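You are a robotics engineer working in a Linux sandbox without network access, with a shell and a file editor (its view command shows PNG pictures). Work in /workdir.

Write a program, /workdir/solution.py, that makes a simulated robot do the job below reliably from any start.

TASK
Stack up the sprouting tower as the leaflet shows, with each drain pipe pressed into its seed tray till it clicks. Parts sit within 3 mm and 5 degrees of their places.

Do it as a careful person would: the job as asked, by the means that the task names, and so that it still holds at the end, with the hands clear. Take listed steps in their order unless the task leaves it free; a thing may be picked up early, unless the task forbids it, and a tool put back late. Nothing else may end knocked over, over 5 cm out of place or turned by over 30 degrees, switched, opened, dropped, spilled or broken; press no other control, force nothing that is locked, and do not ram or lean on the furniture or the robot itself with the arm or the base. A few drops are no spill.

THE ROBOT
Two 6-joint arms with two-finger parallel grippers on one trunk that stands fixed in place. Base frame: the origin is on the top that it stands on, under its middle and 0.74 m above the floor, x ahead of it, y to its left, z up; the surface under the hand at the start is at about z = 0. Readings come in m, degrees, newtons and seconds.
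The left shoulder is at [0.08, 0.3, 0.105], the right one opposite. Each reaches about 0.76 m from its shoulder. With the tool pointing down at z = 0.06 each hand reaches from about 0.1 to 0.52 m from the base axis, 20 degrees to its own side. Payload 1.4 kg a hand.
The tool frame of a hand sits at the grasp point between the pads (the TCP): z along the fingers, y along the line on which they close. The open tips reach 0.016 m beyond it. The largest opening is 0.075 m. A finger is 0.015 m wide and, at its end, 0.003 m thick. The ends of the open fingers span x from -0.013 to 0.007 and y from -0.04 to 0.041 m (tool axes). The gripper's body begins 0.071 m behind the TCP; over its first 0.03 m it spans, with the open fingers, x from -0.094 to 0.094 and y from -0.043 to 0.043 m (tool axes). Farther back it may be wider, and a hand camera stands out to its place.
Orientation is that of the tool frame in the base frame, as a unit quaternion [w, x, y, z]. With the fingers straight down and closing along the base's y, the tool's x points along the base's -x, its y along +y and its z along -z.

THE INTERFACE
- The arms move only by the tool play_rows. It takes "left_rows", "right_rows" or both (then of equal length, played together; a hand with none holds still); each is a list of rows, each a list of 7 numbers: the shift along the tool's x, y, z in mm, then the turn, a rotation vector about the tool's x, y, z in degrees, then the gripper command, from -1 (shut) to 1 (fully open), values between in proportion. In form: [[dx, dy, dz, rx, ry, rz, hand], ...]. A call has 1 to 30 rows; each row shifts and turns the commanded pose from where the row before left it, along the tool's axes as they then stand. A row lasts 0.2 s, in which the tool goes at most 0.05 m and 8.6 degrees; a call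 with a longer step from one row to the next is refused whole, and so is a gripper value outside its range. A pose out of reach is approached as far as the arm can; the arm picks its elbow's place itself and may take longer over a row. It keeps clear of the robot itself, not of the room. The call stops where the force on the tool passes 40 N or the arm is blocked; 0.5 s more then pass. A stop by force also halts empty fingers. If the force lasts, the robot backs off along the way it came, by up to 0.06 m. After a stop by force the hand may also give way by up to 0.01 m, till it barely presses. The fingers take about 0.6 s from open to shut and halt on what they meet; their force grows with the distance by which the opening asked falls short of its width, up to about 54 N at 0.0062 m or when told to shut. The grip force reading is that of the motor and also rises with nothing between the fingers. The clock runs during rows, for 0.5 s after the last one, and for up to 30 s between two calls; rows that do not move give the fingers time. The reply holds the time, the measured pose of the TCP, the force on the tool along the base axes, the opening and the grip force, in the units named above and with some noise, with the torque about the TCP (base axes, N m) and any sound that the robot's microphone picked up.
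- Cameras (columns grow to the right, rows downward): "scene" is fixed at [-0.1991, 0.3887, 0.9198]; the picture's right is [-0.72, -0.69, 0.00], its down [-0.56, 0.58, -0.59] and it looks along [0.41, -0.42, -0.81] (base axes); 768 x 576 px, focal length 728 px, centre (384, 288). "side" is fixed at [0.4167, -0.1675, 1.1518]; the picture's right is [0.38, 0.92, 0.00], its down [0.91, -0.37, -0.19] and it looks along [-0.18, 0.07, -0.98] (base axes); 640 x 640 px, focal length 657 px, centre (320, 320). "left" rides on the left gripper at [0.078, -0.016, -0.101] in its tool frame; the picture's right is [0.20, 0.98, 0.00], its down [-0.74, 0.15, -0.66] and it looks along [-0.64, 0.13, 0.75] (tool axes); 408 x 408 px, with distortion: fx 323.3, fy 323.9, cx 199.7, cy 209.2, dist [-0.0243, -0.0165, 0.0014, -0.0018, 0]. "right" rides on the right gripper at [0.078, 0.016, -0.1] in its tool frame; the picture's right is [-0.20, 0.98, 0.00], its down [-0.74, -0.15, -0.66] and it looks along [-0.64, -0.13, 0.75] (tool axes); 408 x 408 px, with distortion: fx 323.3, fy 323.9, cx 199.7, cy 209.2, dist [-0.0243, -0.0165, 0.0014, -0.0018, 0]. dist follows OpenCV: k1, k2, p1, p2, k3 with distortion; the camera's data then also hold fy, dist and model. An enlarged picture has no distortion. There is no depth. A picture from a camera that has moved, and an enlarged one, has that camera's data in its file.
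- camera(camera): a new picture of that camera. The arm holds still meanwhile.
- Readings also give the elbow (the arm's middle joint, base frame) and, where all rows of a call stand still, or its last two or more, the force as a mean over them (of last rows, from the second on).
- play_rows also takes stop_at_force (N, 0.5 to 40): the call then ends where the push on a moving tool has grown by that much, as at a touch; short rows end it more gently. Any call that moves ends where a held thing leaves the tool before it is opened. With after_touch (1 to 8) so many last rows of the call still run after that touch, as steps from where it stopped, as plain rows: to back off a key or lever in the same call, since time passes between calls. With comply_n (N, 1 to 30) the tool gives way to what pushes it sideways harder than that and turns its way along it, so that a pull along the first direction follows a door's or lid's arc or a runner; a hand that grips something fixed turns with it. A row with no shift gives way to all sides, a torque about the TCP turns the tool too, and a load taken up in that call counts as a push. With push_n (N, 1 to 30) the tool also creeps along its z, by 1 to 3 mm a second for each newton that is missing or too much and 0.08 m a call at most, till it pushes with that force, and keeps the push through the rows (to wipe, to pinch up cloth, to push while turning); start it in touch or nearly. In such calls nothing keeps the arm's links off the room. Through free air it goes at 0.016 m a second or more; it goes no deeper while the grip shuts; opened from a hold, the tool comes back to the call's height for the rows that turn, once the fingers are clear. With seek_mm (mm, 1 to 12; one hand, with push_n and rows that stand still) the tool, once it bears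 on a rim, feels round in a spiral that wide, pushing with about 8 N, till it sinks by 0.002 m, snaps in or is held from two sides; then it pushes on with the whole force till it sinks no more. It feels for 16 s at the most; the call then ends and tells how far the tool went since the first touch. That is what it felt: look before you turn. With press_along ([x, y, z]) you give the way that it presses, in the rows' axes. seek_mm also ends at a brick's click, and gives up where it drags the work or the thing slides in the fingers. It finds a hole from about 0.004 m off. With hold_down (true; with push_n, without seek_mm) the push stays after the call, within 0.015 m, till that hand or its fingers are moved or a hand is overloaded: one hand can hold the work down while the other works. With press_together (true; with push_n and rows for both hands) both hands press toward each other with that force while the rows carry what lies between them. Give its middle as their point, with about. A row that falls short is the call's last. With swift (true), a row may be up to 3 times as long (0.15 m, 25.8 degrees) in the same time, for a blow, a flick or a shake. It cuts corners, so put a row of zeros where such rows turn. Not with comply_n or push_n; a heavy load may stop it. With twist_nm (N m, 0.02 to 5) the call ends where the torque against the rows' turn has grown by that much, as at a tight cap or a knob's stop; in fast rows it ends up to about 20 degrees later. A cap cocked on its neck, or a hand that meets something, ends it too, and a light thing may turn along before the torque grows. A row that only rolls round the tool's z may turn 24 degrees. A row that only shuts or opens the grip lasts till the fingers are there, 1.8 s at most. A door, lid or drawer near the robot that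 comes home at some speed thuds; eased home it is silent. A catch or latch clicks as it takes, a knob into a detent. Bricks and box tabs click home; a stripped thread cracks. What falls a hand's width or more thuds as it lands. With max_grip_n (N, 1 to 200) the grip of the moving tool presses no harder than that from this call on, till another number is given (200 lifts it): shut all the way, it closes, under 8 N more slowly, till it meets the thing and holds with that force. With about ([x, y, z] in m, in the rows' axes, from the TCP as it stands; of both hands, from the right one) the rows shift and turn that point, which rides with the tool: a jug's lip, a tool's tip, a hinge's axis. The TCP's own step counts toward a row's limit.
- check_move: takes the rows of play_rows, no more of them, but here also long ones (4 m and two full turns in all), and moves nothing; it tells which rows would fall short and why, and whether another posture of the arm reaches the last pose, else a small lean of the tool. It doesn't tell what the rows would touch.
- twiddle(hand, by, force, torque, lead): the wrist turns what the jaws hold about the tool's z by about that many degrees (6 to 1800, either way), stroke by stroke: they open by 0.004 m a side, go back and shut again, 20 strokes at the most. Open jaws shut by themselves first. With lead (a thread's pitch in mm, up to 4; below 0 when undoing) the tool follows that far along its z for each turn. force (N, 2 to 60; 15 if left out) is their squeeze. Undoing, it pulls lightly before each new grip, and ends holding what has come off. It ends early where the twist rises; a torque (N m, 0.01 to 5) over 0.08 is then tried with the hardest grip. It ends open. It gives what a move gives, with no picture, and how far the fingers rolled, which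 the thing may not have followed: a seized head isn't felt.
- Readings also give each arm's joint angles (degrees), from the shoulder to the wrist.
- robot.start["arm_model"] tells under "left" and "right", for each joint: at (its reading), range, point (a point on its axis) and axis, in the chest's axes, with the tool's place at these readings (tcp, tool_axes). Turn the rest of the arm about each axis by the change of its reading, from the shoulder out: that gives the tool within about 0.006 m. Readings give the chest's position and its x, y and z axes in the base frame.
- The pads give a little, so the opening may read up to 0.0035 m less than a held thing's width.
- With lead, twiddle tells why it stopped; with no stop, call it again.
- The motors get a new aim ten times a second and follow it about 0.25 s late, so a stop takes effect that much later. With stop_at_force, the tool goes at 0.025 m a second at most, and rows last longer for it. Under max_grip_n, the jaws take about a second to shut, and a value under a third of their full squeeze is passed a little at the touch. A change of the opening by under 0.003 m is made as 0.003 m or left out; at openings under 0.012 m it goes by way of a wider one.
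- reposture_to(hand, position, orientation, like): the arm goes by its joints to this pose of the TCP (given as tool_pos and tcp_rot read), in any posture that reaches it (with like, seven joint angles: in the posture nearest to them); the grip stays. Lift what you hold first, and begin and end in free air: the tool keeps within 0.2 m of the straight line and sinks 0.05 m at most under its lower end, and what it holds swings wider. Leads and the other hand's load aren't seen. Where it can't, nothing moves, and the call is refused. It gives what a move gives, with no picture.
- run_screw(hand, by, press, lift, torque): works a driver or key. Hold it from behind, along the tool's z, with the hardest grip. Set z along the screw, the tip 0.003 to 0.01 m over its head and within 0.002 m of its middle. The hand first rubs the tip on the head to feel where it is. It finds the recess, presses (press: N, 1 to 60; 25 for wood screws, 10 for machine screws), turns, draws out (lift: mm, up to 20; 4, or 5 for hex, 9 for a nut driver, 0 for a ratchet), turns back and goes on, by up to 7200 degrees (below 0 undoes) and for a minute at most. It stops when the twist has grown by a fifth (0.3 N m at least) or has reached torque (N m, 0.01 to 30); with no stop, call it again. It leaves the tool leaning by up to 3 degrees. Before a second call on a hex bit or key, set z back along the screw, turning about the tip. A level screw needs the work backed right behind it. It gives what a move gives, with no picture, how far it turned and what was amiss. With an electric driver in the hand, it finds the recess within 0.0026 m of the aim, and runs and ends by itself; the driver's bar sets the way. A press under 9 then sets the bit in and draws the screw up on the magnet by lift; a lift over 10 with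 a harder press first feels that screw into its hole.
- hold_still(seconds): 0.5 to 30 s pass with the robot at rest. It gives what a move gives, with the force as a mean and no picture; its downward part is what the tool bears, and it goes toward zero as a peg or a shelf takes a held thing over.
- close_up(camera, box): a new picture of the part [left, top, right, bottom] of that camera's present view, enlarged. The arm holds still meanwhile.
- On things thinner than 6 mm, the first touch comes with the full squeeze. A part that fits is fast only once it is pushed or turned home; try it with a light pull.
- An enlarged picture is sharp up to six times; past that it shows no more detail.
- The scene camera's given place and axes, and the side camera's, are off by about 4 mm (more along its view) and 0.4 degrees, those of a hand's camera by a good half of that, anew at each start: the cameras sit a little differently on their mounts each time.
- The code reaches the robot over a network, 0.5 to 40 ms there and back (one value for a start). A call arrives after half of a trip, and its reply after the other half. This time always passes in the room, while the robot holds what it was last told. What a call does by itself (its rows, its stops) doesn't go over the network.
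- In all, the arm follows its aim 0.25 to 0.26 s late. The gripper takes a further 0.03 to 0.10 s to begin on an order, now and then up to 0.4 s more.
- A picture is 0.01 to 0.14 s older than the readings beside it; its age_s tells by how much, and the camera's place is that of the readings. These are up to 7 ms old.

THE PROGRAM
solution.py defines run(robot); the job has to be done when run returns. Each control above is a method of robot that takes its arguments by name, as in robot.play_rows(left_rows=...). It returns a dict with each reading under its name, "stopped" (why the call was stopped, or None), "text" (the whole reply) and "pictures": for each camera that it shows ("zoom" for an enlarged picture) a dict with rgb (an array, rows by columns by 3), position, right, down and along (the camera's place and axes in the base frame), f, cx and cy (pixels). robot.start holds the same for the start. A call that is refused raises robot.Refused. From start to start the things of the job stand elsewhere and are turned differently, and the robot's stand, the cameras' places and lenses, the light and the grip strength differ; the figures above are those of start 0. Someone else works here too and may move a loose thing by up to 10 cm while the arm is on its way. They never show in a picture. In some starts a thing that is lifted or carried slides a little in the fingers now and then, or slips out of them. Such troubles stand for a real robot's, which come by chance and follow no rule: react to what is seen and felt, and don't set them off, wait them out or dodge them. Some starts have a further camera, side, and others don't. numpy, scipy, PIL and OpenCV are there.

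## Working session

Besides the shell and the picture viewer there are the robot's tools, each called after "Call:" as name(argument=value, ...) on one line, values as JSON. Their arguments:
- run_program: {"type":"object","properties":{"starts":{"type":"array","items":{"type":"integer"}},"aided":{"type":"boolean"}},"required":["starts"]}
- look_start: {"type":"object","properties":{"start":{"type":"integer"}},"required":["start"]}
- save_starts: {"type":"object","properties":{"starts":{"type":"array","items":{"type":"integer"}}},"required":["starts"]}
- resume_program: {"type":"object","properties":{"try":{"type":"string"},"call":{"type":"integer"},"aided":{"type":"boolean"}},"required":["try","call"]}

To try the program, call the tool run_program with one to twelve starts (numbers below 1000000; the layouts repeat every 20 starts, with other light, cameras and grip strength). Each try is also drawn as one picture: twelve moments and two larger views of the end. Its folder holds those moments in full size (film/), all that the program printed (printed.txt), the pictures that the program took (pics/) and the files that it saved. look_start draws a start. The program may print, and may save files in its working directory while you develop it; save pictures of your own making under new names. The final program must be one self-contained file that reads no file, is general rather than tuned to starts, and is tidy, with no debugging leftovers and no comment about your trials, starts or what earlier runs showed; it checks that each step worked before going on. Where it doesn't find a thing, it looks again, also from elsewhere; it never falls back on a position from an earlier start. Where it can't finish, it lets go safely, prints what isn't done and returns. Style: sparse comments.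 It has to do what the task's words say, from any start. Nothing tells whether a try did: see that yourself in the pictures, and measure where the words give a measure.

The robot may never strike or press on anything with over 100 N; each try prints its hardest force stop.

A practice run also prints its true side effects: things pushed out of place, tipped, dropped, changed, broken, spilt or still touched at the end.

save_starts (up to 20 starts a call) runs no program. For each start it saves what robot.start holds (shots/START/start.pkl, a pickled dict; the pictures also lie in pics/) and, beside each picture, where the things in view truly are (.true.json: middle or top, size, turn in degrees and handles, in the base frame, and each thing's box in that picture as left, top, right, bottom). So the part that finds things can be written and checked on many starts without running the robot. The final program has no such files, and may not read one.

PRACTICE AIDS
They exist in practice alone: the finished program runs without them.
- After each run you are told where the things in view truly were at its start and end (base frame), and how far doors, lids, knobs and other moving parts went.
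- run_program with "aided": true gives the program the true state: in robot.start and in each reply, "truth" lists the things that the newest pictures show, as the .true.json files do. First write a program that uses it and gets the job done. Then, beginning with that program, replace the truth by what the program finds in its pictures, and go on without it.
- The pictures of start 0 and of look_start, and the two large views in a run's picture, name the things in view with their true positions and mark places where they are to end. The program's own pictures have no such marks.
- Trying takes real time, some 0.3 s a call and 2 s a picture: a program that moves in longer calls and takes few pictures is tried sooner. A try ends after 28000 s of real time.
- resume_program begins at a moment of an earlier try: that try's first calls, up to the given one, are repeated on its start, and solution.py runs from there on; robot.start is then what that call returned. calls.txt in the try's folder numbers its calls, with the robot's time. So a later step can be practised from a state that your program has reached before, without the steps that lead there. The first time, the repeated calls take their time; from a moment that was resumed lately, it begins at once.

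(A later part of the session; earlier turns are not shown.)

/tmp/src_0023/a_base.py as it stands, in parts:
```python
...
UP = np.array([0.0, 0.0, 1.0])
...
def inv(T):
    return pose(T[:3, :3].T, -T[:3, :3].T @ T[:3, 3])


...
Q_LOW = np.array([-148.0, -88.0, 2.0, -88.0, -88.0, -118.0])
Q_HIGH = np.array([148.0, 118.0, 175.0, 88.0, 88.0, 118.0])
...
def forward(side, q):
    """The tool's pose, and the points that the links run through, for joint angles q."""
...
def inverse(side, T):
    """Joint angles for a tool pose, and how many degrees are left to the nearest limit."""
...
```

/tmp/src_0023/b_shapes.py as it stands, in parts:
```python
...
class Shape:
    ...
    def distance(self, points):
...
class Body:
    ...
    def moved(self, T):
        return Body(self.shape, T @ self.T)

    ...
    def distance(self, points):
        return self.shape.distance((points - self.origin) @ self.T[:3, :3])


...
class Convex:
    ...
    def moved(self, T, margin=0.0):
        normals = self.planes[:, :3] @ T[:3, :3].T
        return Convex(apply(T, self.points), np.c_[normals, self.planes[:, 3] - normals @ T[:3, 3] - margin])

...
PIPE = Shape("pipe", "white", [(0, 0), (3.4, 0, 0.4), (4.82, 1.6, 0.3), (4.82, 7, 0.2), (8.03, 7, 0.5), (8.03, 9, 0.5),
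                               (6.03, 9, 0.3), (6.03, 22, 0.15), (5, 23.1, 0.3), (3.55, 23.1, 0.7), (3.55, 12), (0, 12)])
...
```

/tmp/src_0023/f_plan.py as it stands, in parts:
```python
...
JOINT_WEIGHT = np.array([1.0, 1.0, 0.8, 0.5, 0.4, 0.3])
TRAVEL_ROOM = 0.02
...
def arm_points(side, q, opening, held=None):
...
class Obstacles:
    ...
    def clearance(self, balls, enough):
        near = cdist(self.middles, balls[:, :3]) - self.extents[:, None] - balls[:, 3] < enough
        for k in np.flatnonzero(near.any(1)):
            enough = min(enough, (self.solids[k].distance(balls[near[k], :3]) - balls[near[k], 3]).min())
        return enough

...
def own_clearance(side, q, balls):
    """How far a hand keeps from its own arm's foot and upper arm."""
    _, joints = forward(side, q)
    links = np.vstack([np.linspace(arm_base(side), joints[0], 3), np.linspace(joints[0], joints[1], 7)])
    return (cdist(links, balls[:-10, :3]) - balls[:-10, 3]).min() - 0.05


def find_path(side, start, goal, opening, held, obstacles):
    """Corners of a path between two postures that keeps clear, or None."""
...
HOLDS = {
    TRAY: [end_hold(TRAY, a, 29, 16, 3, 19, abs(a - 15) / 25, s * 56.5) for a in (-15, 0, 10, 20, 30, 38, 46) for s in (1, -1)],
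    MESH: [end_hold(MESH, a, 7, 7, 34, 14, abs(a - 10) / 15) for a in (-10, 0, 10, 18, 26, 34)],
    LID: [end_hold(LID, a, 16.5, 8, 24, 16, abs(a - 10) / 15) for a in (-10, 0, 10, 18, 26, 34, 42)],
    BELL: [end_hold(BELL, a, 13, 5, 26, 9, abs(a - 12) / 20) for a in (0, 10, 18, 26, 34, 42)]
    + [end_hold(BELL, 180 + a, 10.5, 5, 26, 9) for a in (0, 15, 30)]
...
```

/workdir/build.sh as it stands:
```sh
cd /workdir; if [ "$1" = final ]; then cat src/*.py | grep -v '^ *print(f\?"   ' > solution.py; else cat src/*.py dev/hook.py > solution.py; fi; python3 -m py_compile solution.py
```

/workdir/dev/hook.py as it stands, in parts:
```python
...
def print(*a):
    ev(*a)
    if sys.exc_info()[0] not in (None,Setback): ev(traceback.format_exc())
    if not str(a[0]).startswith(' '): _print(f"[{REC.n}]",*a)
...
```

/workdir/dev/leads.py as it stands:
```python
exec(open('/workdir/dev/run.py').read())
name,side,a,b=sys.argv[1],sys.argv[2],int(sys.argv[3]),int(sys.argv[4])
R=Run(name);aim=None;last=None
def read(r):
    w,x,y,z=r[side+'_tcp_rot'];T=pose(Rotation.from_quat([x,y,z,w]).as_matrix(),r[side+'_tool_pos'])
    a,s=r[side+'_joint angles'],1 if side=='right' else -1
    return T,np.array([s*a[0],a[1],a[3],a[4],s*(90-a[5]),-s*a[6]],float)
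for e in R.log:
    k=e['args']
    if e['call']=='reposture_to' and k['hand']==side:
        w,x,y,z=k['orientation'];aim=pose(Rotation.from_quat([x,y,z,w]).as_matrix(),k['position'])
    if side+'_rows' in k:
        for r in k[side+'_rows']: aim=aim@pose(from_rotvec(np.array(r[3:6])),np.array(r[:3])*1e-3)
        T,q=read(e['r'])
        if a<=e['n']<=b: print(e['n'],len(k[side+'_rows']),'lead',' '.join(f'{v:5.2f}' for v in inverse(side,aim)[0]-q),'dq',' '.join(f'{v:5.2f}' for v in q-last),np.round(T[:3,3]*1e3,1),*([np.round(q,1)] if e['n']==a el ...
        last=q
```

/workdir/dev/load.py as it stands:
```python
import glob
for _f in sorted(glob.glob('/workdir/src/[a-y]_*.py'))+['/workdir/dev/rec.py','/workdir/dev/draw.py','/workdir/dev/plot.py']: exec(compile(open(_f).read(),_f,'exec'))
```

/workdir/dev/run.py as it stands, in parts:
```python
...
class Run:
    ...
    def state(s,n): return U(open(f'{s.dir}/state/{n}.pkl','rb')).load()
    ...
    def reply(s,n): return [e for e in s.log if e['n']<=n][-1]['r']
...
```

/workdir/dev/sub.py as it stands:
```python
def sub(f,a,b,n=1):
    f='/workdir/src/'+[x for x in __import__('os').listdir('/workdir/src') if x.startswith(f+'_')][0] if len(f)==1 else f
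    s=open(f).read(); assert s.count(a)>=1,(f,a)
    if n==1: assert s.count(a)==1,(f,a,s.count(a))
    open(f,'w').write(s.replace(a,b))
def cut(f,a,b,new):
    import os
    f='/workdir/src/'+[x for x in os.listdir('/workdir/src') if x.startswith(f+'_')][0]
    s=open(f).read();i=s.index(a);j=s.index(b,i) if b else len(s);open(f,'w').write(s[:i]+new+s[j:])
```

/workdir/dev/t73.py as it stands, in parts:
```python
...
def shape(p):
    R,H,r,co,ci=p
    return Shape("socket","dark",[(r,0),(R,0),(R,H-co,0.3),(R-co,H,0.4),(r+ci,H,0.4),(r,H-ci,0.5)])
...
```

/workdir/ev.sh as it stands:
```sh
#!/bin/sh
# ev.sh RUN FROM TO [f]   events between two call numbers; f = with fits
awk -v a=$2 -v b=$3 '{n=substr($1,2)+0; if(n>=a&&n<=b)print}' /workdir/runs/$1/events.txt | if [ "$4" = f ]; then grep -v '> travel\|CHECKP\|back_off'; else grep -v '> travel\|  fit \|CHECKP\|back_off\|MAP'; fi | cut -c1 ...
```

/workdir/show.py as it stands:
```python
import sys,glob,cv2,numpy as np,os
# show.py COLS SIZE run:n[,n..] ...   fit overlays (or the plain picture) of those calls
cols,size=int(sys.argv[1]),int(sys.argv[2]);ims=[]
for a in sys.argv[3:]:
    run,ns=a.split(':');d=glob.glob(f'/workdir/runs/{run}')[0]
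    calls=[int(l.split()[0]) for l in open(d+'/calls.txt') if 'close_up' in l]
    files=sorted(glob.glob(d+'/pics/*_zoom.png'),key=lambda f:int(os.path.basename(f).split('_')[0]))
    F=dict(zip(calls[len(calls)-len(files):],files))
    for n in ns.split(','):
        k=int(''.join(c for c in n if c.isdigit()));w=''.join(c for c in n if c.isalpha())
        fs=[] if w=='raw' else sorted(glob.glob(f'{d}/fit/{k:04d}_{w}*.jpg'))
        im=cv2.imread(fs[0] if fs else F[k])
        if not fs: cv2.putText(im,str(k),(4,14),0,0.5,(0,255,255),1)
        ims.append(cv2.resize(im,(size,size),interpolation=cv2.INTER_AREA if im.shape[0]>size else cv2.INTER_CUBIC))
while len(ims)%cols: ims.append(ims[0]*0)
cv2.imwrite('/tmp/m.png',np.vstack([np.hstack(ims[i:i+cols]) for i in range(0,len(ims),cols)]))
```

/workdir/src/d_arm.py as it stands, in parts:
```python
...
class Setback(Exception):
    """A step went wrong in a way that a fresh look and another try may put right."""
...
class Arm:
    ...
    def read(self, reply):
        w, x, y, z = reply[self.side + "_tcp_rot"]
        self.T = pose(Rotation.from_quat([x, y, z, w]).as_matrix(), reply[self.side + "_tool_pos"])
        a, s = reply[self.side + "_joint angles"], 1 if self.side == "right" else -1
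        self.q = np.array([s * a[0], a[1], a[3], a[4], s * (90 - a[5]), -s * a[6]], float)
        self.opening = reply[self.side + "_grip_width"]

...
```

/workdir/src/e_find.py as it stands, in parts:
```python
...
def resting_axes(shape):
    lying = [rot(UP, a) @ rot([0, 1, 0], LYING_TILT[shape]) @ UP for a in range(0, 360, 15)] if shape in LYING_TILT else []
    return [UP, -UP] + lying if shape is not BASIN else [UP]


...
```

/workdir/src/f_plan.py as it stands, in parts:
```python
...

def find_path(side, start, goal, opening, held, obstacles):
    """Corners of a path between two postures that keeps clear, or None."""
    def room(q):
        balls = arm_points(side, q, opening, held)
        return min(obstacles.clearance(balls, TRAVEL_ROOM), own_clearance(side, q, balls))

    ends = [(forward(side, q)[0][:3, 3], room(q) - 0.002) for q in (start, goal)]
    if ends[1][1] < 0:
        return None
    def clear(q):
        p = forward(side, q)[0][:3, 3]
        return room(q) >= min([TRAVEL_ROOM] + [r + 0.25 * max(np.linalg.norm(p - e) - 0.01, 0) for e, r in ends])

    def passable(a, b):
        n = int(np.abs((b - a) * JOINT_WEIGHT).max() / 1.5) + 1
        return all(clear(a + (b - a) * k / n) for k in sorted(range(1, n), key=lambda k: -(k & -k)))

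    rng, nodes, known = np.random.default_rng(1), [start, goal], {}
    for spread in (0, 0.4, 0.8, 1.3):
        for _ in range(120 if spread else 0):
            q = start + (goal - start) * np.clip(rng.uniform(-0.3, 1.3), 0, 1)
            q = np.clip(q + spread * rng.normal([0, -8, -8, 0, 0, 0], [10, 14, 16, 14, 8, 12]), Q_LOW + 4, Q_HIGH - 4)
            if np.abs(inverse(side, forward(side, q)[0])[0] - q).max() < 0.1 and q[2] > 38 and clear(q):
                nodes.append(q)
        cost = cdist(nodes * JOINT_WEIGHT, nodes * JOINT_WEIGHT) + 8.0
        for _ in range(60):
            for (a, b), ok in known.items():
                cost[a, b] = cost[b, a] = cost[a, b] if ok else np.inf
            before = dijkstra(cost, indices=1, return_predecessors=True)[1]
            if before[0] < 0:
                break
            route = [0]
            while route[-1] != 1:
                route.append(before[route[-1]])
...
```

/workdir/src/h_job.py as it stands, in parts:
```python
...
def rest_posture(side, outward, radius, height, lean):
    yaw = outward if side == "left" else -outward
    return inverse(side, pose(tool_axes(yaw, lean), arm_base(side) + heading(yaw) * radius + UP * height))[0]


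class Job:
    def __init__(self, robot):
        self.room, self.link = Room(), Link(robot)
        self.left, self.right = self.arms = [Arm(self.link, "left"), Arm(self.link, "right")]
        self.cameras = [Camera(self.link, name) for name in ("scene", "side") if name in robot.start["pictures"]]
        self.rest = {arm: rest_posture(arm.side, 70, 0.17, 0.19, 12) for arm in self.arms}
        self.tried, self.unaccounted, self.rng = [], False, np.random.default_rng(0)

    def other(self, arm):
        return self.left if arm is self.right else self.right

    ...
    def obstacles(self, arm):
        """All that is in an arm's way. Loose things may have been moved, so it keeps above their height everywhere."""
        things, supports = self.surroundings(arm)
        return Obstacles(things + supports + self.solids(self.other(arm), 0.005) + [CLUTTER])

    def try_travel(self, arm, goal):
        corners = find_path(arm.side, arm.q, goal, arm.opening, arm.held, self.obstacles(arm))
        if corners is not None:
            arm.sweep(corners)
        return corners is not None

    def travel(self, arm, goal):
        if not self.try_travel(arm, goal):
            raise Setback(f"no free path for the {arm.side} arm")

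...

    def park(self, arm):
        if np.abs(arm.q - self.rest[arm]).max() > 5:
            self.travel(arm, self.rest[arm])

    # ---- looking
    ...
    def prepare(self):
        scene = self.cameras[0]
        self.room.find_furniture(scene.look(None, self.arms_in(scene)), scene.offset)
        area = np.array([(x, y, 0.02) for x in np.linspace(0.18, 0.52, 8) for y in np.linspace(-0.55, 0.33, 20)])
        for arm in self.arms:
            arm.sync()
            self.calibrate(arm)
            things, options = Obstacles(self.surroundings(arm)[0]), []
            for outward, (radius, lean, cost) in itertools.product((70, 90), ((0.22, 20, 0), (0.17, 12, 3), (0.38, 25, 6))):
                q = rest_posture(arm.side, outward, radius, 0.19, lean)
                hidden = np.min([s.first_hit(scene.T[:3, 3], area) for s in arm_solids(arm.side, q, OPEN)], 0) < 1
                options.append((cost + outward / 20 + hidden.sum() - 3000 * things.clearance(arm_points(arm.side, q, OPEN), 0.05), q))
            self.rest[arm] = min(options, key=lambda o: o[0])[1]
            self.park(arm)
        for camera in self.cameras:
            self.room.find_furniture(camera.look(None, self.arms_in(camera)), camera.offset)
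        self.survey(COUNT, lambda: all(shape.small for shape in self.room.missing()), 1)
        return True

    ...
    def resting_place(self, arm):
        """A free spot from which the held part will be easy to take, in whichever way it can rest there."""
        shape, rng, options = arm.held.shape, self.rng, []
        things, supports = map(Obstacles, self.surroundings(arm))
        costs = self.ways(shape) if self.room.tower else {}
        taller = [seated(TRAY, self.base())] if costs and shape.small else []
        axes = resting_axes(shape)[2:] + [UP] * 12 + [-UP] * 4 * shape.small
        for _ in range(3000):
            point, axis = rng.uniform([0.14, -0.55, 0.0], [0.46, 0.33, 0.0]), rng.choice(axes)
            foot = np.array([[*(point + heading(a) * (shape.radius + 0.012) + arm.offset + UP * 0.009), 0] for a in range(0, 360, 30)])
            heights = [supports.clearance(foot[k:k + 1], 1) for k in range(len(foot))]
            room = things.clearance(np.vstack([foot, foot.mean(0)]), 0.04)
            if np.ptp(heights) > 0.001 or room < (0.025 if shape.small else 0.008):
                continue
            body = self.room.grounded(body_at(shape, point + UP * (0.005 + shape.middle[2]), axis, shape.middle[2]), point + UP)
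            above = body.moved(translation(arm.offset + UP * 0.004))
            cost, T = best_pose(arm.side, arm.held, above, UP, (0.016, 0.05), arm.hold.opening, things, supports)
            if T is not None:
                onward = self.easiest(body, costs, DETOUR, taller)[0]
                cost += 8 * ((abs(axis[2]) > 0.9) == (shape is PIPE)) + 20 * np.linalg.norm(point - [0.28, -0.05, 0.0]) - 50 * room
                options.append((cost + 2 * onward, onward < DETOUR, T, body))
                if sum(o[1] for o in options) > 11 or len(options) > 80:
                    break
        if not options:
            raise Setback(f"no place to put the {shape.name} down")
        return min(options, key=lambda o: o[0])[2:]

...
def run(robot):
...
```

```bash
cd /workdir && cat dev/run.py dev/hook.py; python3 show.py 3 500 025_start106:749,750,751,752,753 2>&1 | tail -3; ls runs/025_start106/pics | tail -8; ls runs/025_start102/pics | tail -45 | head -25
```

```text
exec(open('/workdir/dev/load.py').read())
import json,re,sys
from PIL import Image
SHAPES={s.name:s for s in (BASIN,TRAY,PIPE,MESH,BELL,LID,SOCKET,HUB,*STACKS)}
class FakeRobot:
    Refused=RuntimeError
class U(pickle.Unpickler):
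    def persistent_load(s,p):
        return FakeRobot() if p[0]=='robot' else SHAPES[p[1]] if p[0]=='shape' else globals()[p[1]] if p[0]=='class' else HOLDS[SHAPES[p[1]]][p[2]]
class Run:
    def __init__(s,name):
        s.dir=glob.glob(f'/workdir/runs/{name}')[0]
        calls=[int(l.split()[0]) for l in open(s.dir+'/calls.txt') if 'close_up' in l]
        files=sorted(glob.glob(s.dir+'/pics/*_zoom.png'),key=lambda f:int(os.path.basename(f).split('_')[0]))
        s.file=dict(zip(calls[len(calls)-len(files):],files))
        s.log=pickle.load(open(s.dir+'/log.pkl','rb'))
        if os.path.exists(s.dir+'/fits.pkl'): s.views,s.fits=U(open(s.dir+'/fits.pkl','rb')).load()
    def state(s,n): return U(open(f'{s.dir}/state/{n}.pkl','rb')).load()
    def pic(s,n):
        p=json.load(open(s.file[n][:-3]+'json'));p['rgb']=np.array(Image.open(s.file[n]).convert('RGB'));return p
    def reply(s,n): return [e for e in s.log if e['n']<=n][-1]['r']
    def view(s,n):
        T,hiders=s.views[n];return View(s.pic(n),T,hiders)
    def hand_view(s,n,arm,blind=None):
        p=s.pic(n);arm.read(s.reply(n));arm.T=camera_pose(p)@inv(arm.given_mount)
        return View(p,arm.T@arm.mount,hand_solids(arm.T,arm.opening,arm.blind if blind is None else blind))
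def wire(view,solids,im,scale=2,col=(0,255,255)):
    for c in solids:
        uv=view.project(c.points[view.depth(c.points)>0.02])*scale
        if len(uv)>2: cv2.polylines(im,[cv2.convexHull(np.clip(uv,-9000,9000).astype(np.int32))],True,col,1,cv2.LINE_AA)
    return im
def bright(view,g=0.6):
    return cv2.resize((255*(view.rgb[:,:,::-1]/255)**g).astype(np.uint8),None,fx=2,fy=2,interpolation=cv2.INTER_CUBIC)
def joints(R,side,a,b):
    for e in R.log:
        if a<=e['n']<=b and (side+'_rows' in e['args'] or e['args'].get('hand')==side):
            r=e['r']; rows=np.array(e['args'].get(side+'_rows',[[0]*7]))
            print(e['n'],len(rows),np.round(rows[:,:6].sum(0),1),np.round(np.array(r[side+'_tool_pos'])*1e3,1),np.round(np.array(r[side+'_joint angles'])[[0,1,3,4,5,6]],1),r[side+'_ft_force'],r[side+'_grip_width'])


# ======== development hooks
import pickle, time, os, io, sys, traceback
np.set_printoptions(precision=3,suppress=True,linewidth=170)
LOG=[]; EVENTS=open('events.txt','w') if __name__!='__main__' else sys.stdout
_print=print
def ev(*a):
    _print(f"[{REC.n} {REC.t:.0f}s]",*a,file=EVENTS,flush=True)
def print(*a):
    ev(*a)
    if sys.exc_info()[0] not in (None,Setback): ev(traceback.format_exc())
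    if not str(a[0]).startswith(' '): _print(f"[{REC.n}]",*a)
KNOWN=[]
def watch_truth(truth):
    out=[]
    for t in truth:
        c=np.array(t.get('centre',[9,9,9]));same=[k for k in KNOWN if k[0]==t['name']]
        k=min(same,key=lambda k:np.linalg.norm(k[1]-c),default=None)
        if k is not None and np.linalg.norm(k[1]-c)<1e-5 and k[2]==t.get('tilt'): continue
        if k is not None and np.linalg.norm(k[1]-c)<0.004: KNOWN[:]=[x for x in KNOWN if x is not k]
        KNOWN.append((t['name'],c,t.get('tilt')))
        b=[k[1] for k in KNOWN if 'basin' in k[0]]
        if b and np.linalg.norm((c-b[-1])[:2])<0.012 and 'basin' not in t['name']: out.append(f"{t['name'].split()[-1]}({(c-b[-1])[0]*1e3:.0f},{(c-b[-1])[1]*1e3:.0f},{c[2]*1e3:.0f}/{t['tilt']})")
        elif REC.n>3 and c[2]<0.045: out.append(f"{t['name'].split()[-1]}@{c}/{t.get('tilt')}")
    if out: ev('    TRUE',*out)
class Rec:
    def __init__(s,robot): s._r=robot; s.start=robot.start; s.Refused=robot.Refused; s.n=0; s.t=0
    def __getattr__(s,name):
        f=getattr(s._r,name)
        def call(**k):
            s.n+=1
            r=f(**k); s.t=r.get('time_s',s.t)
            if s.n==1: ev('keys',list(r))
            if r.get('truth'): watch_truth(r['truth'])
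            if name!='close_up':
                LOG.append(dict(n=s.n,call=name,args=k,r={a:b for a,b in r.items() if a!='pictures'}))
                for l in r['text'].split('\n'):
                    if 'sound' in l.lower() or 'hear' in l.lower(): ev('SOUND',l)
                if r.get('stopped'): ev('STOP',r['stopped'])
            return r
        return call
def overlay(view,b,others,plain):
    im=np.ascontiguousarray(view.rgb[:,:,::-1]).astype(np.uint8)
    e=Edges(b,[view],others,3,300,plain)
    if e.n:
        like=(e.strength*np.exp(-0.5*(e.at/0.8)**2)).max(1)
        for u,l in zip(e.uv,like): cv2.circle(im,(int(u[0]*16-8),int(u[1]*16-8)),14,(255,0,255) if l<0.3 else (255,255,0),-1,cv2.LINE_AA,4)
    cv2.putText(im,f"{view.n} {b.shape.name} {b.score:.2f} n{b.seen}",(4,14),0,0.5,(0,255,255),1)
    return im
_fit=fit; _vinit=View.__init__; PENDING={}
def vinit(s,*a,**k): _vinit(s,*a,**k); s.n=REC.n
View.__init__=vinit
def flush():
    for (n,name),(v,b,o,p) in PENDING.items(): cv2.imwrite(f'fit/{n:04d}_{name}.jpg',overlay(v,b,o,p))
    PENDING.clear()
VIEWS={};FITS=[]
def fit(guess,views,shift,tilt,others=(),plain=False,count=260):
    b=_fit(guess,views,shift,tilt,others,plain,count)
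    if PENDING and all(k[0]<views[0].n for k in PENDING): flush()
    if callable(others): others=others(b)
    f=sys._getframe(1);chain=[]
    while f and len(chain)<9: chain.append(f.f_code.co_name);f=f.f_back
    caller=[c for c in chain if c not in ('track','<genexpr>','<listcomp>','within','refind','likeliest')][0]
    if caller not in ('forget_moved','register'):
        many=caller=='identify' or 'refind' in chain or '<genexpr>' in chain
        for v in views:
            key=(v.n,b.shape.name)
            if key not in PENDING or not many or b.support>PENDING[key][1].support: PENDING[key]=(v,b,list(others),plain)
        if caller!='identify' and 'refind' not in chain:
            for v in views: VIEWS[v.n]=(v.T,v.hiders)
            FITS.append(dict(n=[v.n for v in views],caller=caller,guess=guess,shift=shift,tilt=tilt,others=list(others),plain=plain,out=b))
            ev(f"     fit {caller} {b.shape.name} {b.score:.2f} n{b.seen} d{b.doubt*1e3:.2f} moved {np.round((b.middle-guess.middle)*1e3,1)} {angle(b.axis,guess.axis):.1f}")
    return b
_refind=refind
def refind(body,view,others=(),bulk=None):
    b=_refind(body,view,others,bulk);VIEWS[view.n]=(view.T,view.hiders)
    FITS.append(dict(n=[view.n],caller='refind',guess=body,others=list(others(b) if callable(others) else others),bulk=bulk and bulk.name,out=b))
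    ev(f"     fit refind {b.shape.name} {b.score:.2f} n{b.seen} moved {np.round((b.middle-body.middle)*1e3,1)} {angle(b.axis,body.axis):.1f}")
    return b
_fit_stack=fit_stack
def fit_stack(bodies,views,others):
    B,sup=_fit_stack(bodies,views,others)
    for v in views: VIEWS[v.n]=(v.T,v.hiders)
    for b in B:
        b=Body(b.shape,b.T);b.score=sup/200
        FITS.append(dict(n=[v.n for v in views],caller='stack',guess=bodies[0],others=others(B[0])+[x for x in B if x.T is not b.T],out=b))
    return B,sup
def brief(x):
    if isinstance(x,Body): return f"{x.shape.name}@{np.round(x.middle,3)}/{angle(x.axis,UP):.0f},{bearing(x.axis):.0f}"
    if isinstance(x,Shape): return x.name
    if isinstance(x,Arm): return x.side
    if isinstance(x,Camera): return x.name
    if isinstance(x,Hold): return f"hold{HOLDS[x.body.shape].index(x)}"
    if isinstance(x,(list,tuple)): return '('+' '.join(brief(v) for v in x[:16])+')'
    if isinstance(x,np.ndarray): return str(np.round(x[:3,3],3) if x.shape==(4,4) else np.round(x,3))
    return str(x)[:20]
def traced(cls,name,args=2):
    f=getattr(cls,name)
    def g(s,*a,**k):
        t=time.process_time(); ev('>',name,*[brief(x) for x in a[:args]]); r=f(s,*a,**k)
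        if r is not None or time.process_time()-t>3: ev('<',name,brief(r),f'cpu {time.process_time()-t:.1f}')
        return r
    setattr(cls,name,g)
for _n in ('calibrate','survey','choose','sight','close_in','meeting','hand_over','place','back_off','travel','post','set_down','fetch','resting_place','examine','search_tower','vantage'):
    if hasattr(Job,_n): traced(Job,_n)
SHAPES={s.name:s for s in (BASIN,TRAY,PIPE,MESH,BELL,LID,SOCKET,HUB,*STACKS)}
class P(pickle.Pickler):
    def persistent_id(s,o):
        if isinstance(o,Rec): return ('robot',)
        if isinstance(o,Shape): return ('shape',o.name)
        if isinstance(o,Hold): return ('hold',o.body.shape.name,HOLDS[o.body.shape].index(o))
        if isinstance(o,type) and o.__name__ in ('Job','Room','Arm','Camera','Body','Convex','Link'): return ('class',o.__name__)
class U(pickle.Unpickler):
    def persistent_load(s,p):
        return REC if p[0]=='robot' else SHAPES[p[1]] if p[0]=='shape' else globals()[p[1]] if p[0]=='class' else HOLDS[SHAPES[p[1]]][p[2]]
def checkpoint(name):
    f=getattr(Job,name)
    def g(job,*a):
        if name=='add': ev('MAP',brief(job.room.loose),'TOWER',brief(job.room.tower[:1]),len(job.room.tower),'offsets',job.left.offset,job.right.offset)
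        for c in job.cameras+[x.camera for x in job.arms]: c.lens['rgb']=np.zeros(c.lens['rgb'].shape[:2]+(0,),np.uint8)
        P(open(f'state/{REC.n}.pkl','wb')).dump(job); ev('CHECKPOINT',name,REC.n); return f(job,*a)
    setattr(Job,name,g)
for _n in ('add','hand_over','place'): checkpoint(_n)
_run=run; _Job=Job
def run(robot):
    global REC,Job
    REC=Rec(robot); os.makedirs('fit',exist_ok=True); os.makedirs('state',exist_ok=True)
    if robot.start.get('time_s',0)>0:
        src,n=open('/workdir/resume.txt').read().split(); REC.n=int(n)
        job=U(open(f'/workdir/runs/{src}/state/{n}.pkl','rb')).load(); job.prepare=lambda:None; del STEPS[:len(job.room.tower)-1]
        class Job(_Job):
            def __new__(c,robot): return job
        _Job.prepare=lambda s:True; del job.prepare
    try: _run(REC)
    finally:
        flush(); P(open('fits.pkl','wb')).dump((VIEWS,FITS)); pickle.dump(LOG,open('log.pkl','wb')); _print('cpu',round(time.process_time()))
    im=cv2.imread(fs[0] if fs else F[k])
                                   ~^^^
KeyError: 749
830_zoom.json
830_zoom.png
831_zoom.json
831_zoom.png
832_zoom.json
832_zoom.png
833_zoom.json
833_zoom.png
565_zoom.png
566_zoom.json
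566_zoom.png
567_zoom.json
567_zoom.png
568_zoom.json
568_zoom.png
569_zoom.json
569_zoom.png
570_zoom.json
570_zoom.png
571_zoom.json
571_zoom.png
572_zoom.json
572_zoom.png
573_zoom.json
573_zoom.png
574_zoom.json
574_zoom.png
575_zoom.json
575_zoom.png
576_zoom.json
576_zoom.png
578_zoom.json
578_zoom.png
```

```bash
cd /workdir && cat > /tmp/a.py <<'EOF'
exec(open('/workdir/dev/run.py').read())
np.set_printoptions(precision=3,suppress=True,linewidth=170)
R=Run('025_start106');job=R.state(751)
r=job.right;l=job.left
print(r.q,l.q,job.rest[r],r.opening,l.opening,r.T[:3,3],l.T[:3,3],r.offset,l.offset)
obs=job.obstacles(r)
for q in (r.q,job.rest[r]):
    balls=arm_points('right',q,r.opening)
    print('own',own_clearance('right',q,balls),'obs',obs.clearance(balls,0.05))
    for k,s in enumerate(obs.solids):
        d=s.distance(balls[:,:3])-balls[:,3]
        if d.min()<0.03: print(k,len(obs.solids),s.middle,d.min(),d.argmin(),len(balls))
for f in np.linspace(0,1,21):
    q=r.q+(job.rest[r]-r.q)*f;balls=arm_points('right',q,r.opening)
    print(round(f,2),forward('right',q)[0][:3,3],round(obs.clearance(balls,0.05),4),round(own_clearance('right',q,balls),4))
EOF
python3 /tmp/a.py; ls runs/025_start106/film | head -20
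```

```text
[ 74.7 -28.5 152.4 -35.8 -12.7  10.3] [-45.1 -18.4  88.6  73.9  -7.   21.1] [-70.    -18.033 104.538  73.495  -0.     -0.   ] 0.0342 0.0104 [0.2   0.042 0.215] [0.213 0.096 0.279] [0.005 0.005 0.003] [-0.002  0.007 -0.01 ]
own 0.10393349136555498 obs 0.028645185635025355
37 44 [0.214 0.086 0.281] 0.028645185635025355 54 344
own 0.05149197832632506 obs 0.05
0.0 [0.199 0.042 0.215] 0.0286 0.1039
0.05 [0.24  0.025 0.209] 0.0379 0.1109
0.1 [0.279 0.002 0.203] 0.0215 0.1174
0.15 [ 0.314 -0.026  0.198] -0.0067 0.1228
0.2 [ 0.344 -0.06   0.193] -0.0261 0.1278
0.25 [ 0.369 -0.097  0.188] -0.0258 0.1327
0.3 [ 0.388 -0.137  0.183] -0.0174 0.1373
0.35 [ 0.401 -0.179  0.18 ] 0.0065 0.1359
0.4 [ 0.408 -0.223  0.176] 0.0196 0.1292
0.45 [ 0.408 -0.266  0.173] 0.0441 0.1223
0.5 [ 0.402 -0.308  0.171] 0.05 0.1155
0.55 [ 0.39  -0.348  0.17 ] 0.05 0.109
0.6 [ 0.372 -0.385  0.169] 0.05 0.1029
0.65 [ 0.35  -0.418  0.169] 0.05 0.0975
0.7 [ 0.324 -0.447  0.169] 0.05 0.0916
0.75 [ 0.294 -0.471  0.171] 0.05 0.0845
0.8 [ 0.263 -0.489  0.173] 0.05 0.0786
0.85 [ 0.23  -0.501  0.176] 0.05 0.0721
0.9 [ 0.198 -0.508  0.18 ] 0.05 0.0647
0.95 [ 0.166 -0.51   0.184] 0.05 0.0593
1.0 [ 0.135 -0.507  0.19 ] 0.05 0.0515
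00_0s.png
01_43s.png
02_65s.png
03_100s.png
04_146s.png
05_181s.png
06_253s.png
07_311s.png
08_440s.png
09_605s.png
10_673s.png
11_783s.png
```

```bash
cd /workdir && W=190 ./ev.sh 025_start102 462 511 f | cut -c1-150 | head -70; python3 dev/ov.py 4 450 025_start102:468,489,500,507,508,511 2>&1 | tail -3
```

```text
[463 538s] > fetch pipe@[ 0.395 -0.081  0.008]/98,-150 right
[466 543s] > sight right pipe@[ 0.391 -0.087  0.008]/98,-150
[468 543s]      fit sight pipe 0.64 n252 d0.54 moved [ 3.1  0.7 -0.2] 3.0
[468 543s]      fit sight pipe 0.64 n252 d0.54 moved [ 3.1  0.7 -0.2] 3.0
[468 543s]      fit sight pipe 0.80 n251 d0.40 moved [-0.1 -0.   0.2] 0.1
[468 543s]      fit sight pipe 0.80 n251 d0.40 moved [-0.1 -0.   0.2] 0.1
[468 543s]      fit sight pipe 0.80 n251 d0.40 moved [-0.1 -0.   0.2] 0.1
[468 543s]      fit sight pipe 0.80 n251 d0.40 moved [-0.1 -0.   0.2] 0.1
[468 543s]      fit sight pipe 0.80 n251 d0.40 moved [-0.1 -0.   0.2] 0.1
[468 543s]      fit sight pipe 0.80 n251 d0.40 moved [-0.1 -0.   0.2] 0.1
[468 543s] < sight pipe@[ 0.391 -0.087  0.008]/96,-153 cpu 0.8
[469 545s] > close_in right pipe@[ 0.391 -0.087  0.008]/96,-153
[471 547s]      fit close_in pipe 0.76 n249 d0.27 moved [1.  1.5 0.5] 0.6
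[480 554s]      fit close_in pipe 0.77 n248 d0.25 moved [1.2 0.3 0.6] 0.2
[489 562s]      fit close_in pipe 0.05 n246 d0.81 moved [-0.1  0.4 -0. ] 0.7
[489 562s] Setback: the pipe is not where it was
[490 564s] > survey (tray) <function Job.advanc
[492 564s] > fetch pipe@[ 0.395 -0.081  0.008]/96,-153 left
[498 584s] > sight left pipe@[ 0.392 -0.074  0.008]/96,-153
[500 584s]      fit sight pipe 0.64 n252 d0.51 moved [-1.8 -1.7 -0.7] 2.0
[500 584s]      fit sight pipe 0.64 n252 d0.51 moved [-1.8 -1.7 -0.7] 2.0
[500 584s]      fit sight pipe 0.75 n252 d0.39 moved [-0.1 -0.   0.3] 0.1
[500 584s]      fit sight pipe 0.75 n252 d0.39 moved [-0.1 -0.   0.3] 0.1
[500 584s]      fit sight pipe 0.75 n253 d0.39 moved [-0.1 -0.   0.3] 0.1
[500 584s]      fit sight pipe 0.75 n252 d0.39 moved [-0.1 -0.   0.3] 0.1
[500 584s]      fit sight pipe 0.75 n252 d0.39 moved [-0.1 -0.   0.3] 0.1
[500 584s]      fit sight pipe 0.75 n253 d0.39 moved [-0.1 -0.   0.3] 0.1
[500 584s] < sight pipe@[ 0.394 -0.074  0.007]/98,-153 cpu 0.8
[501 586s] > close_in left pipe@[ 0.394 -0.074  0.007]/98,-153
[503 589s]      fit close_in pipe 0.75 n249 d0.27 moved [ 0.1 -0.9 -0.2] 0.7
[506 591s]      fit close_in pipe 0.74 n248 d0.26 moved [-0.4 -0.7 -0. ] 0.1
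[508 594s]      fit close_in pipe 0.79 n244 d0.23 moved [ 0.7 -0.3 -0.3] 0.1
[509 595s]     TRUE pipe@[ 0.389 -0.075  0.014]/95
[511 597s]      fit check_load pipe 0.12 n202 d0.79 moved [1.5 0.1 1.1] 0.9
[511 597s]      fit check_load pipe 0.73 n210 d0.36 moved [-2.4  1.1  8. ] 6.7
[511 597s]      fit check_load pipe 0.76 n210 d0.33 moved [ 0. -0.  0.] 0.4
[511 597s]      fit check_load pipe 0.74 n210 d0.36 moved [-2.5  1.1  8.1] 6.7
[511 597s]      fit check_load pipe 0.76 n210 d0.34 moved [ 0.1  0.  -0.1] 0.4
[511 597s] < fetch left cpu 1.5
[511 597s] > set_down left
[511 597s] > resting_place left
[511 597s] Setback: no place to put the pipe down
[511 597s] > survey (basin) <function Job.advanc
                    ~~~~~~^^^
  File "<string>", line 23, in view
KeyError: 507
```

```bash
cd /workdir && python3 dev/ov.py 3 500 025_start102:471,480,489,506,508,511 2>&1 | tail -3; python3 dev/leads.py 025_start102 right 469 490 | cut -c1-200; python3 dev/leads.py 025_start102 left 501 511 | cut -c1-200
```

```text
469 1 lead -0.59  1.22 -1.81  1.33 -0.31 -0.54 dq -0.10  0.00 -0.10 -0.10  0.00  0.10 [391.3 -89.7 106.1] [32.2 32.  67.  75.  -0.2 -2.3]
470 10 lead  0.37  1.08  0.47 -0.32 -0.45 -0.73 dq  4.00  5.10  4.70 -6.70 -10.20 -7.00 [395.6 -82.4  52.8]
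472 5 lead  0.45  1.02  0.89 -0.43 -0.43  0.82 dq  0.10  1.20  0.50 -1.70 -0.10  0.20 [398.  -80.2  41.8]
473 1 lead  0.45  0.68  0.89  0.64 -0.43  0.86 dq  0.00  0.50  0.00  0.30  0.00  0.00 [396.8 -81.3  39. ]
474 1 lead  0.45 -1.81  0.79 -0.24 -0.53  0.86 dq  0.00 -0.20  0.10 -0.10  0.10  0.00 [397.  -81.1  39.2]
475 1 lead  0.45 -1.95  0.69 -0.31 -0.53  0.86 dq  0.00  0.00  0.10  0.00  0.00  0.00 [396.8 -81.2  39.2]
476 1 lead  0.45 -2.08  0.69 -0.42 -0.53  0.86 dq  0.00  0.00  0.00  0.00  0.00  0.00 [396.8 -81.1  39.2]
477 1 lead  0.45 -2.22  0.69 -0.42 -0.53  0.92 dq  0.00  0.00  0.00 -0.10  0.00  0.00 [396.8 -81.1  39.3]
478 1 lead  0.35 -2.35  0.69 -0.52 -0.53  0.98 dq  0.10  0.00  0.00  0.00  0.00  0.00 [396.8 -81.   39.3]
479 1 lead  0.35 -2.17  0.59 -0.42 -0.53  0.89 dq  0.00 -0.30  0.10 -0.20  0.00  0.20 [397.4 -80.6  40.6]
481 8 lead  0.20  0.99  0.99 -0.49 -0.45  0.86 dq  0.10  0.80  2.70 -3.90 -0.10  0.00 [399.2 -78.7  22.8]
482 1 lead  0.20  0.99  0.56 -0.06 -0.67  0.86 dq  0.00  0.00  0.80 -0.60  0.00  0.00 [397.7 -79.8  19.5]
483 1 lead  0.30 -1.87  0.46  0.04 -0.89  0.80 dq -0.10 -0.10  0.10 -0.10  0.00  0.10 [397.9 -79.9  19.9]
484 1 lead  0.30 -1.97  0.46  0.04 -0.67  0.83 dq  0.00  0.00  0.00  0.00 -0.40  0.00 [398.4 -81.1  20.1]
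485 1 lead  0.30 -1.99  0.36  0.04 -0.67 -0.61 dq  0.00 -0.10  0.10  0.00  0.00 -0.10 [398.4 -81.1  20.3]
486 1 lead  0.30 -2.18  0.46  0.04  0.64 -0.51 dq  0.00  0.10 -0.10  0.00  0.10 -0.10 [398.2 -80.8  20.3]
487 1 lead  0.30 -2.17  0.46  0.04  0.64  0.61 dq  0.00 -0.10  0.00  0.00  0.00  0.10 [398.1 -80.8  20.4]
488 1 lead  0.20 -2.23  0.46 -0.22  0.74  0.76 dq  0.10  0.00  0.00  0.00  0.00  0.00 [398.2 -80.7  20.4]
490 11 lead  0.23  0.44 -1.05  1.10  0.69  0.76 dq -0.10 -0.90 -13.80 14.80  0.10  0.10 [399.  -80.1  87.7]
501 1 lead -0.41  1.49 -1.07 -0.06  0.43  0.41 dq  0.00  0.30 -0.30  0.00  0.10  0.20 [400.8 -51.4 111. ] [-41.1  44.4  46.7  76.1   0.2  67.9]
502 11 lead -0.42  2.14 -0.54 -0.05  0.76  0.64 dq -2.50  2.60  8.30 -9.90  2.30  1.20 [398.6 -68.4  52.8]
504 5 lead -0.63  1.74  0.53 -0.83  0.83  0.57 dq -0.10  0.30  1.80 -2.20  0.60  0.20 [399.8 -69.7  42.3]
505 1 lead -0.53  1.78  0.53 -0.83 -0.50  0.47 dq -0.10  0.20  0.00  0.00 -0.20  0.10 [399.4 -70.   40.9]
507 9 lead -0.47  1.54  0.61 -1.10  0.72  0.44 dq -0.10  0.50  3.90 -4.10  0.30  0.00 [398.4 -69.7  18.7]
509 1 lead -0.47  1.54  0.41 -1.00  0.62  0.44 dq  0.00  0.00  0.20 -0.10  0.10  0.00 [398.1 -69.2  18.2]
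510 11 lead -0.55  1.65 -0.72  0.79  0.64  0.51 dq  0.10  1.60 -19.00 17.30  0.00 -0.10 [398.8 -68.7  88.5]
```

View /tmp/m.png

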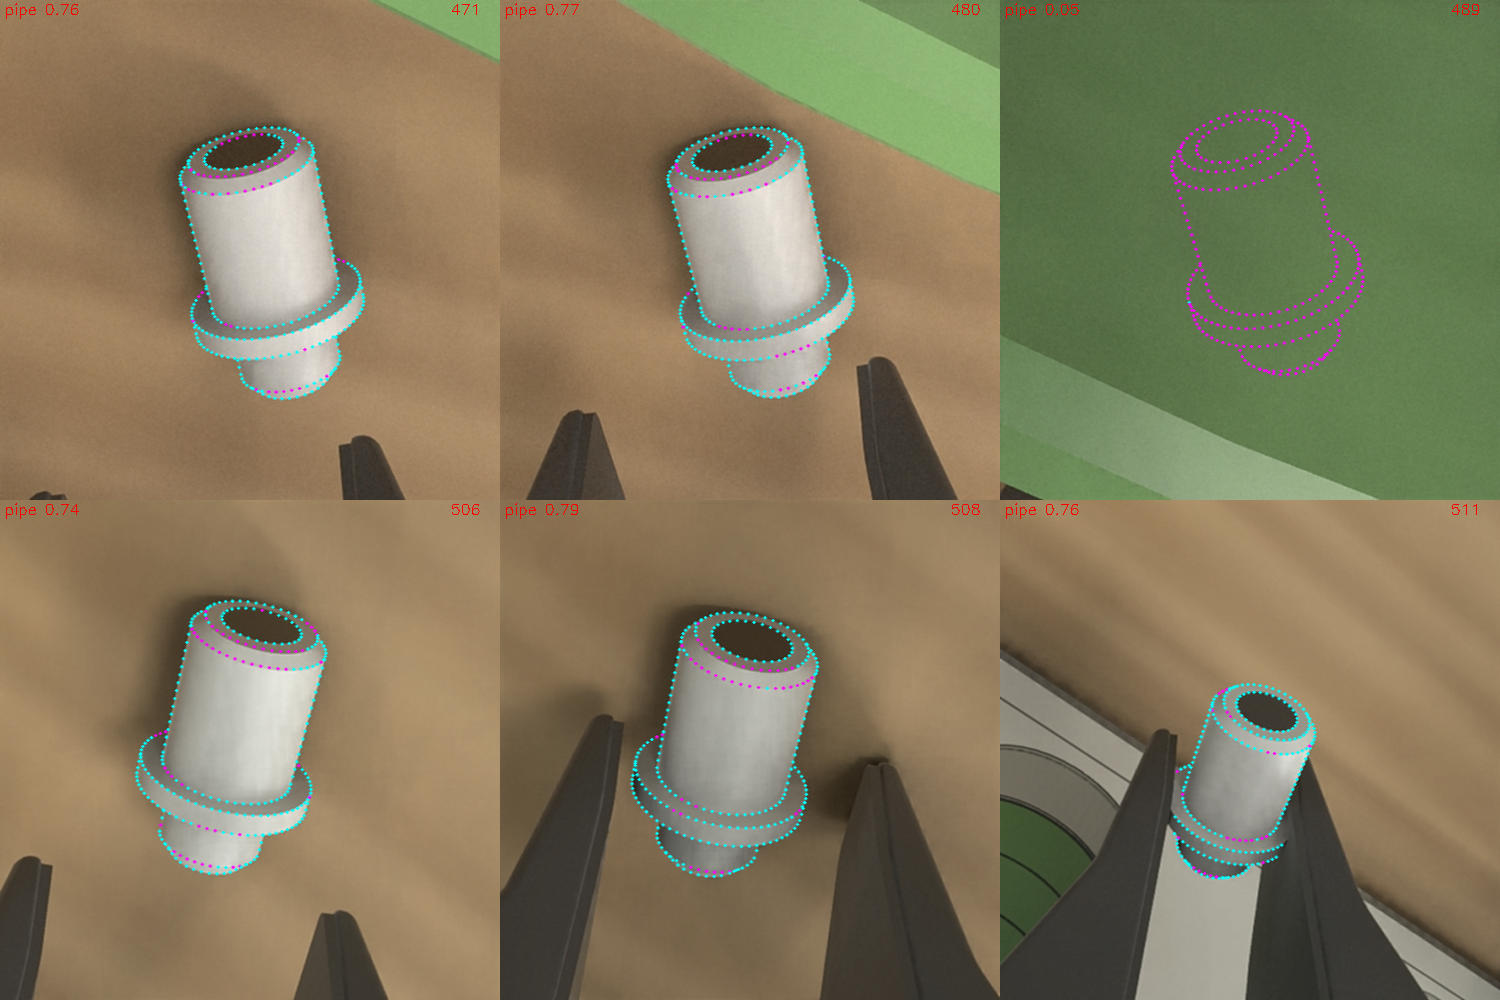

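```bash
cd /workdir && cat > /tmp/p.py <<'EOF'
exec(open('/workdir/dev/run.py').read())
import time
def find_path2(side, start, goal, opening, held, obstacles, rng):
    def room(q):
        balls = arm_points(side, q, opening, held)
        return min(obstacles.clearance(balls, TRAVEL_ROOM), own_clearance(side, q, balls))

    ends = [(forward(side, q)[0][:3, 3], room(q) - 0.002) for q in (start, goal)]
    if ends[1][1] < 0:
        return None

    def clear(q):
        p = forward(side, q)[0][:3, 3]
        return room(q) >= min([TRAVEL_ROOM] + [r + 0.25 * max(np.linalg.norm(p - e) - 0.01, 0) for e, r in ends])

    def passable(a, b):
        n = int(np.abs((b - a) * JOINT_WEIGHT).max() / 1.5) + 1
        return all(clear(a + (b - a) * k / n) for k in sorted(range(1, n), key=lambda k: -(k & -k)))

    nodes, known = [start, goal], {}
    for spread, tries in ((0, 1), (0.4, 60), (0.8, 80), (1.3, 200), (2.0, 400)):
        for _ in range(120 if spread else 0):
            q = start + (goal - start) * np.clip(rng.uniform(-0.3, 1.3), 0, 1)
            q = np.clip(q + spread * rng.normal([0, -8, -8, 0, 0, 0], [10, 14, 16, 14, 8, 12]), Q_LOW + 4, Q_HIGH - 4)
            if np.abs(inverse(side, forward(side, q)[0])[0] - q).max() < 0.1 and q[2] > 38 and clear(q):
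                nodes.append(q)
        cost = cdist(nodes * JOINT_WEIGHT, nodes * JOINT_WEIGHT) ** (POW if spread > 1 else 1) + 8.0
        for _ in range(tries):
            for (a, b), ok in known.items():
                cost[a, b] = cost[b, a] = cost[a, b] if ok else np.inf
            before = dijkstra(cost, indices=1, return_predecessors=True)[1]
            if before[0] < 0:
                break
            route = [0]
            while route[-1] != 1:
                route.append(before[route[-1]])
            for a, b in zip(route, route[1:]):
                if (a, b) not in known:
                    known[a, b] = passable(nodes[a], nodes[b])
                if not known[a, b]:
                    break
            else:
                return [nodes[k] for k in route]
R=Run('025_start106');job=R.state(751);r=job.right;obs=job.obstacles(r)
t=time.time();print(find_path('right',r.q,job.rest[r],r.opening,None,obs),time.time()-t)
for POW in (1,1.3):
  for seed in range(6):
    t=time.time();p=find_path2('right',r.q,job.rest[r],r.opening,None,obs,np.random.default_rng(seed));print(POW,seed,p and len(p),round(time.time()-t,1), p and [forward('right',q)[0][:3,3].round(2) for q in p])
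l=job.left
print(find_path('left',l.q,job.rest[l],l.opening,l.held,job.obstacles(l)))
l.q=job.rest[l];l.T=forward('left',l.q)[0]
print(find_path('right',r.q,job.rest[r],r.opening,None,job.obstacles(r)))
EOF
python3 /tmp/p.py
```

```text
None 0.6024284362792969
1 0 3 0.4 [array([0.2 , 0.04, 0.21]), array([ 0.29, -0.07,  0.37]), array([ 0.14, -0.51,  0.19])]
1 1 3 0.7 [array([0.2 , 0.04, 0.21]), array([ 0.27, -0.07,  0.4 ]), array([ 0.14, -0.51,  0.19])]
1 2 3 0.6 [array([0.2 , 0.04, 0.21]), array([ 0.37, -0.18,  0.45]), array([ 0.14, -0.51,  0.19])]
1 3 3 0.8 [array([0.2 , 0.04, 0.21]), array([ 0.34, -0.28,  0.49]), array([ 0.14, -0.51,  0.19])]
1 4 3 0.6 [array([0.2 , 0.04, 0.21]), array([ 0.32, -0.14,  0.43]), array([ 0.14, -0.51,  0.19])]
1 5 3 0.2 [array([0.2 , 0.04, 0.21]), array([ 0.38, -0.1 ,  0.43]), array([ 0.14, -0.51,  0.19])]
1.3 0 3 0.4 [array([0.2 , 0.04, 0.21]), array([ 0.29, -0.07,  0.37]), array([ 0.14, -0.51,  0.19])]
1.3 1 10 0.6 [array([0.2 , 0.04, 0.21]), array([0.25, 0.01, 0.21]), array([ 0.28, -0.05,  0.38]), array([ 0.38, -0.16,  0.32]), array([ 0.37, -0.28,  0.22]), array([ 0.38, -0.34,  0.22]), array([ 0.33, -0.43,  0.23]), array([ 0.28, -0.47,  0.2 ]), array([ 0.21, -0.51,  0.22]), array([ 0.14, -0.51,  0.19])]
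1.3 2 11 0.6 [array([0.2 , 0.04, 0.21]), array([0.23, 0.03, 0.2 ]), array([ 0.29, -0.02,  0.33]), array([ 0.39, -0.14,  0.32]), array([ 0.4 , -0.2 ,  0.27]), array([ 0.39, -0.31,  0.24]), array([ 0.38, -0.35,  0.23]), array([ 0.35, -0.41,  0.24]), array([ 0.29, -0.5 ,  0.22]), array([ 0.18, -0.5 ,  0.16]), array([ 0.14, -0.51,  0.19])]
1.3 3 10 0.5 [array([0.2 , 0.04, 0.21]), array([0.23, 0.03, 0.24]), array([ 0.29, -0.  ,  0.32]), array([ 0.39, -0.08,  0.33]), array([ 0.44, -0.25,  0.26]), array([ 0.39, -0.41,  0.24]), array([ 0.33, -0.44,  0.21]), array([ 0.29, -0.49,  0.21]), array([ 0.2, -0.5,  0.2]), array([ 0.14, -0.51,  0.19])]
1.3 4 11 0.6 [array([0.2 , 0.04, 0.21]), array([0.24, 0.03, 0.21]), array([0.31, 0.  , 0.3 ]), array([ 0.43, -0.16,  0.37]), array([ 0.44, -0.26,  0.26]), array([ 0.44, -0.3 ,  0.25]), array([ 0.4 , -0.41,  0.22]), array([ 0.29, -0.5 ,  0.18]), array([ 0.25, -0.51,  0.15]), array([ 0.19, -0.52,  0.18]), array([ 0.14, -0.51,  0.19])]
1.3 5 3 0.2 [array([0.2 , 0.04, 0.21]), array([ 0.38, -0.1 ,  0.43]), array([ 0.14, -0.51,  0.19])]
[array([-45.1, -18.4,  88.6,  73.9,  -7. ,  21.1]), array([90.   , 11.819, 77.484, 65.697,  0.   , -0.   ])]
[array([ 74.7, -28.5, 152.4, -35.8, -12.7,  10.3]), array([ 53.977, -42.085, 139.46 , -28.954,  -9.938,   4.947]), array([-70.   , -18.033, 104.538,  73.495,  -0.   ,  -0.   ])]
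```

```bash
cd /workdir && cat > /tmp/e.py <<'EOF'
import sys;sys.path.insert(0,'/workdir/dev')
from sub import *
sub('f','def find_path(side, start, goal, opening, held, obstacles):','def find_path(side, start, goal, opening, held, obstacles, rng):')
sub('f','''    rng, nodes, known = np.random.default_rng(1), [start, goal], {}
    for spread in (0, 0.4, 0.8, 1.3):
''','''    nodes, known = [start, goal], {}
    for spread, tries in ((0, 1), (0.4, 60), (0.8, 80), (1.3, 200), (2.0, 400)):
''')
sub('f','for _ in range(60):','for _ in range(tries):')
sub('h','arm.held, self.obstacles(arm))','arm.held, self.obstacles(arm), self.rng)')
sub('h','self.rest = {arm: rest_posture(arm.side, 70, 0.17, 0.19, 12) for arm in self.arms}','self.rests = {arm: [rest_posture(arm.side, 35, 0.17, 0.19, 12)] for arm in self.arms}')
sub('h','''    def park(self, arm):
        if np.abs(arm.q - self.rest[arm]).max() > 5:
            self.travel(arm, self.rest[arm])
''','''    def try_park(self, arm):
        return any(np.abs(arm.q - q).max() < 5 or self.try_travel(arm, q) for q in self.rests[arm])

    def park(self, arm):
        if not (self.try_park(arm) or self.try_park(self.other(arm)) and self.try_park(arm)):
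            raise Setback(f"the {arm.side} arm can't get out of the way")
''')
sub('h','self.rest[arm] = min(options, key=lambda o: o[0])[1]','self.rests[arm][:-1] = [q for _, q in sorted(options, key=lambda o: o[0])[:2]]')
sub('h','''        axes = resting_axes(shape)[2:] + [UP] * 12 + [-UP] * 4 * shape.small
        for _ in range(3000):
''','''        axes, gap = resting_axes(shape)[2:] + [UP] * 12 + [-UP] * 4 * shape.small, 0.003
        for _ in range(3000):
            gap += 1e-5 * (not options)  # the fingers may reach lower than the part
''')
sub('h','arm.offset + UP * 0.004))\n            cost, T','arm.offset + UP * gap))\n            cost, T')
sub('dev/hook.py',"job.prepare=lambda:None;","job.rests=getattr(job,'rests',None) or {a:[q] for a,q in job.rest.items()}; job.prepare=lambda:None;")
EOF
python3 /tmp/e.py; grep -n 'self.rest\b' src/*.py; sh build.sh; cat > /tmp/a.py <<'EOF'
exec(open('/workdir/dev/run.py').read())
import time
np.set_printoptions(precision=3,suppress=True,linewidth=170)
R=Run('025_start102');job=R.state(461)
l=job.left;l.read(R.reply(511));job.right.read(R.reply(511))
b=[f for f in R.fits if f['n']==[511]][-1]['out'];l.held=b.moved(inv(l.T));l.hold=HOLDS[PIPE][-1]
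job.room.loose=[x for x in job.room.loose if np.linalg.norm(x.middle-[0.395,-0.081,0.008])>0.01]
for k in range(4):
    t=time.time();T,body=job.resting_place(l);print(body.middle,body.axis,l.held.moved(T).middle-l.offset-body.middle,time.time()-t)
EOF
python3 /tmp/a.py
```

```text
[ 0.158 -0.146  0.008] [ 0.495  0.858 -0.139] [0.    0.    0.006] 1.9843239784240723
[0.149 0.078 0.008] [-0.495  0.858 -0.139] [-0.     0.     0.007] 2.020268201828003
[ 0.152 -0.029  0.008] [ 0.256  0.957 -0.139] [0.    0.    0.007] 2.800086498260498
[0.156 0.011 0.008] [ 0.495  0.858 -0.139] [0.    0.    0.006] 2.081101179122925
```

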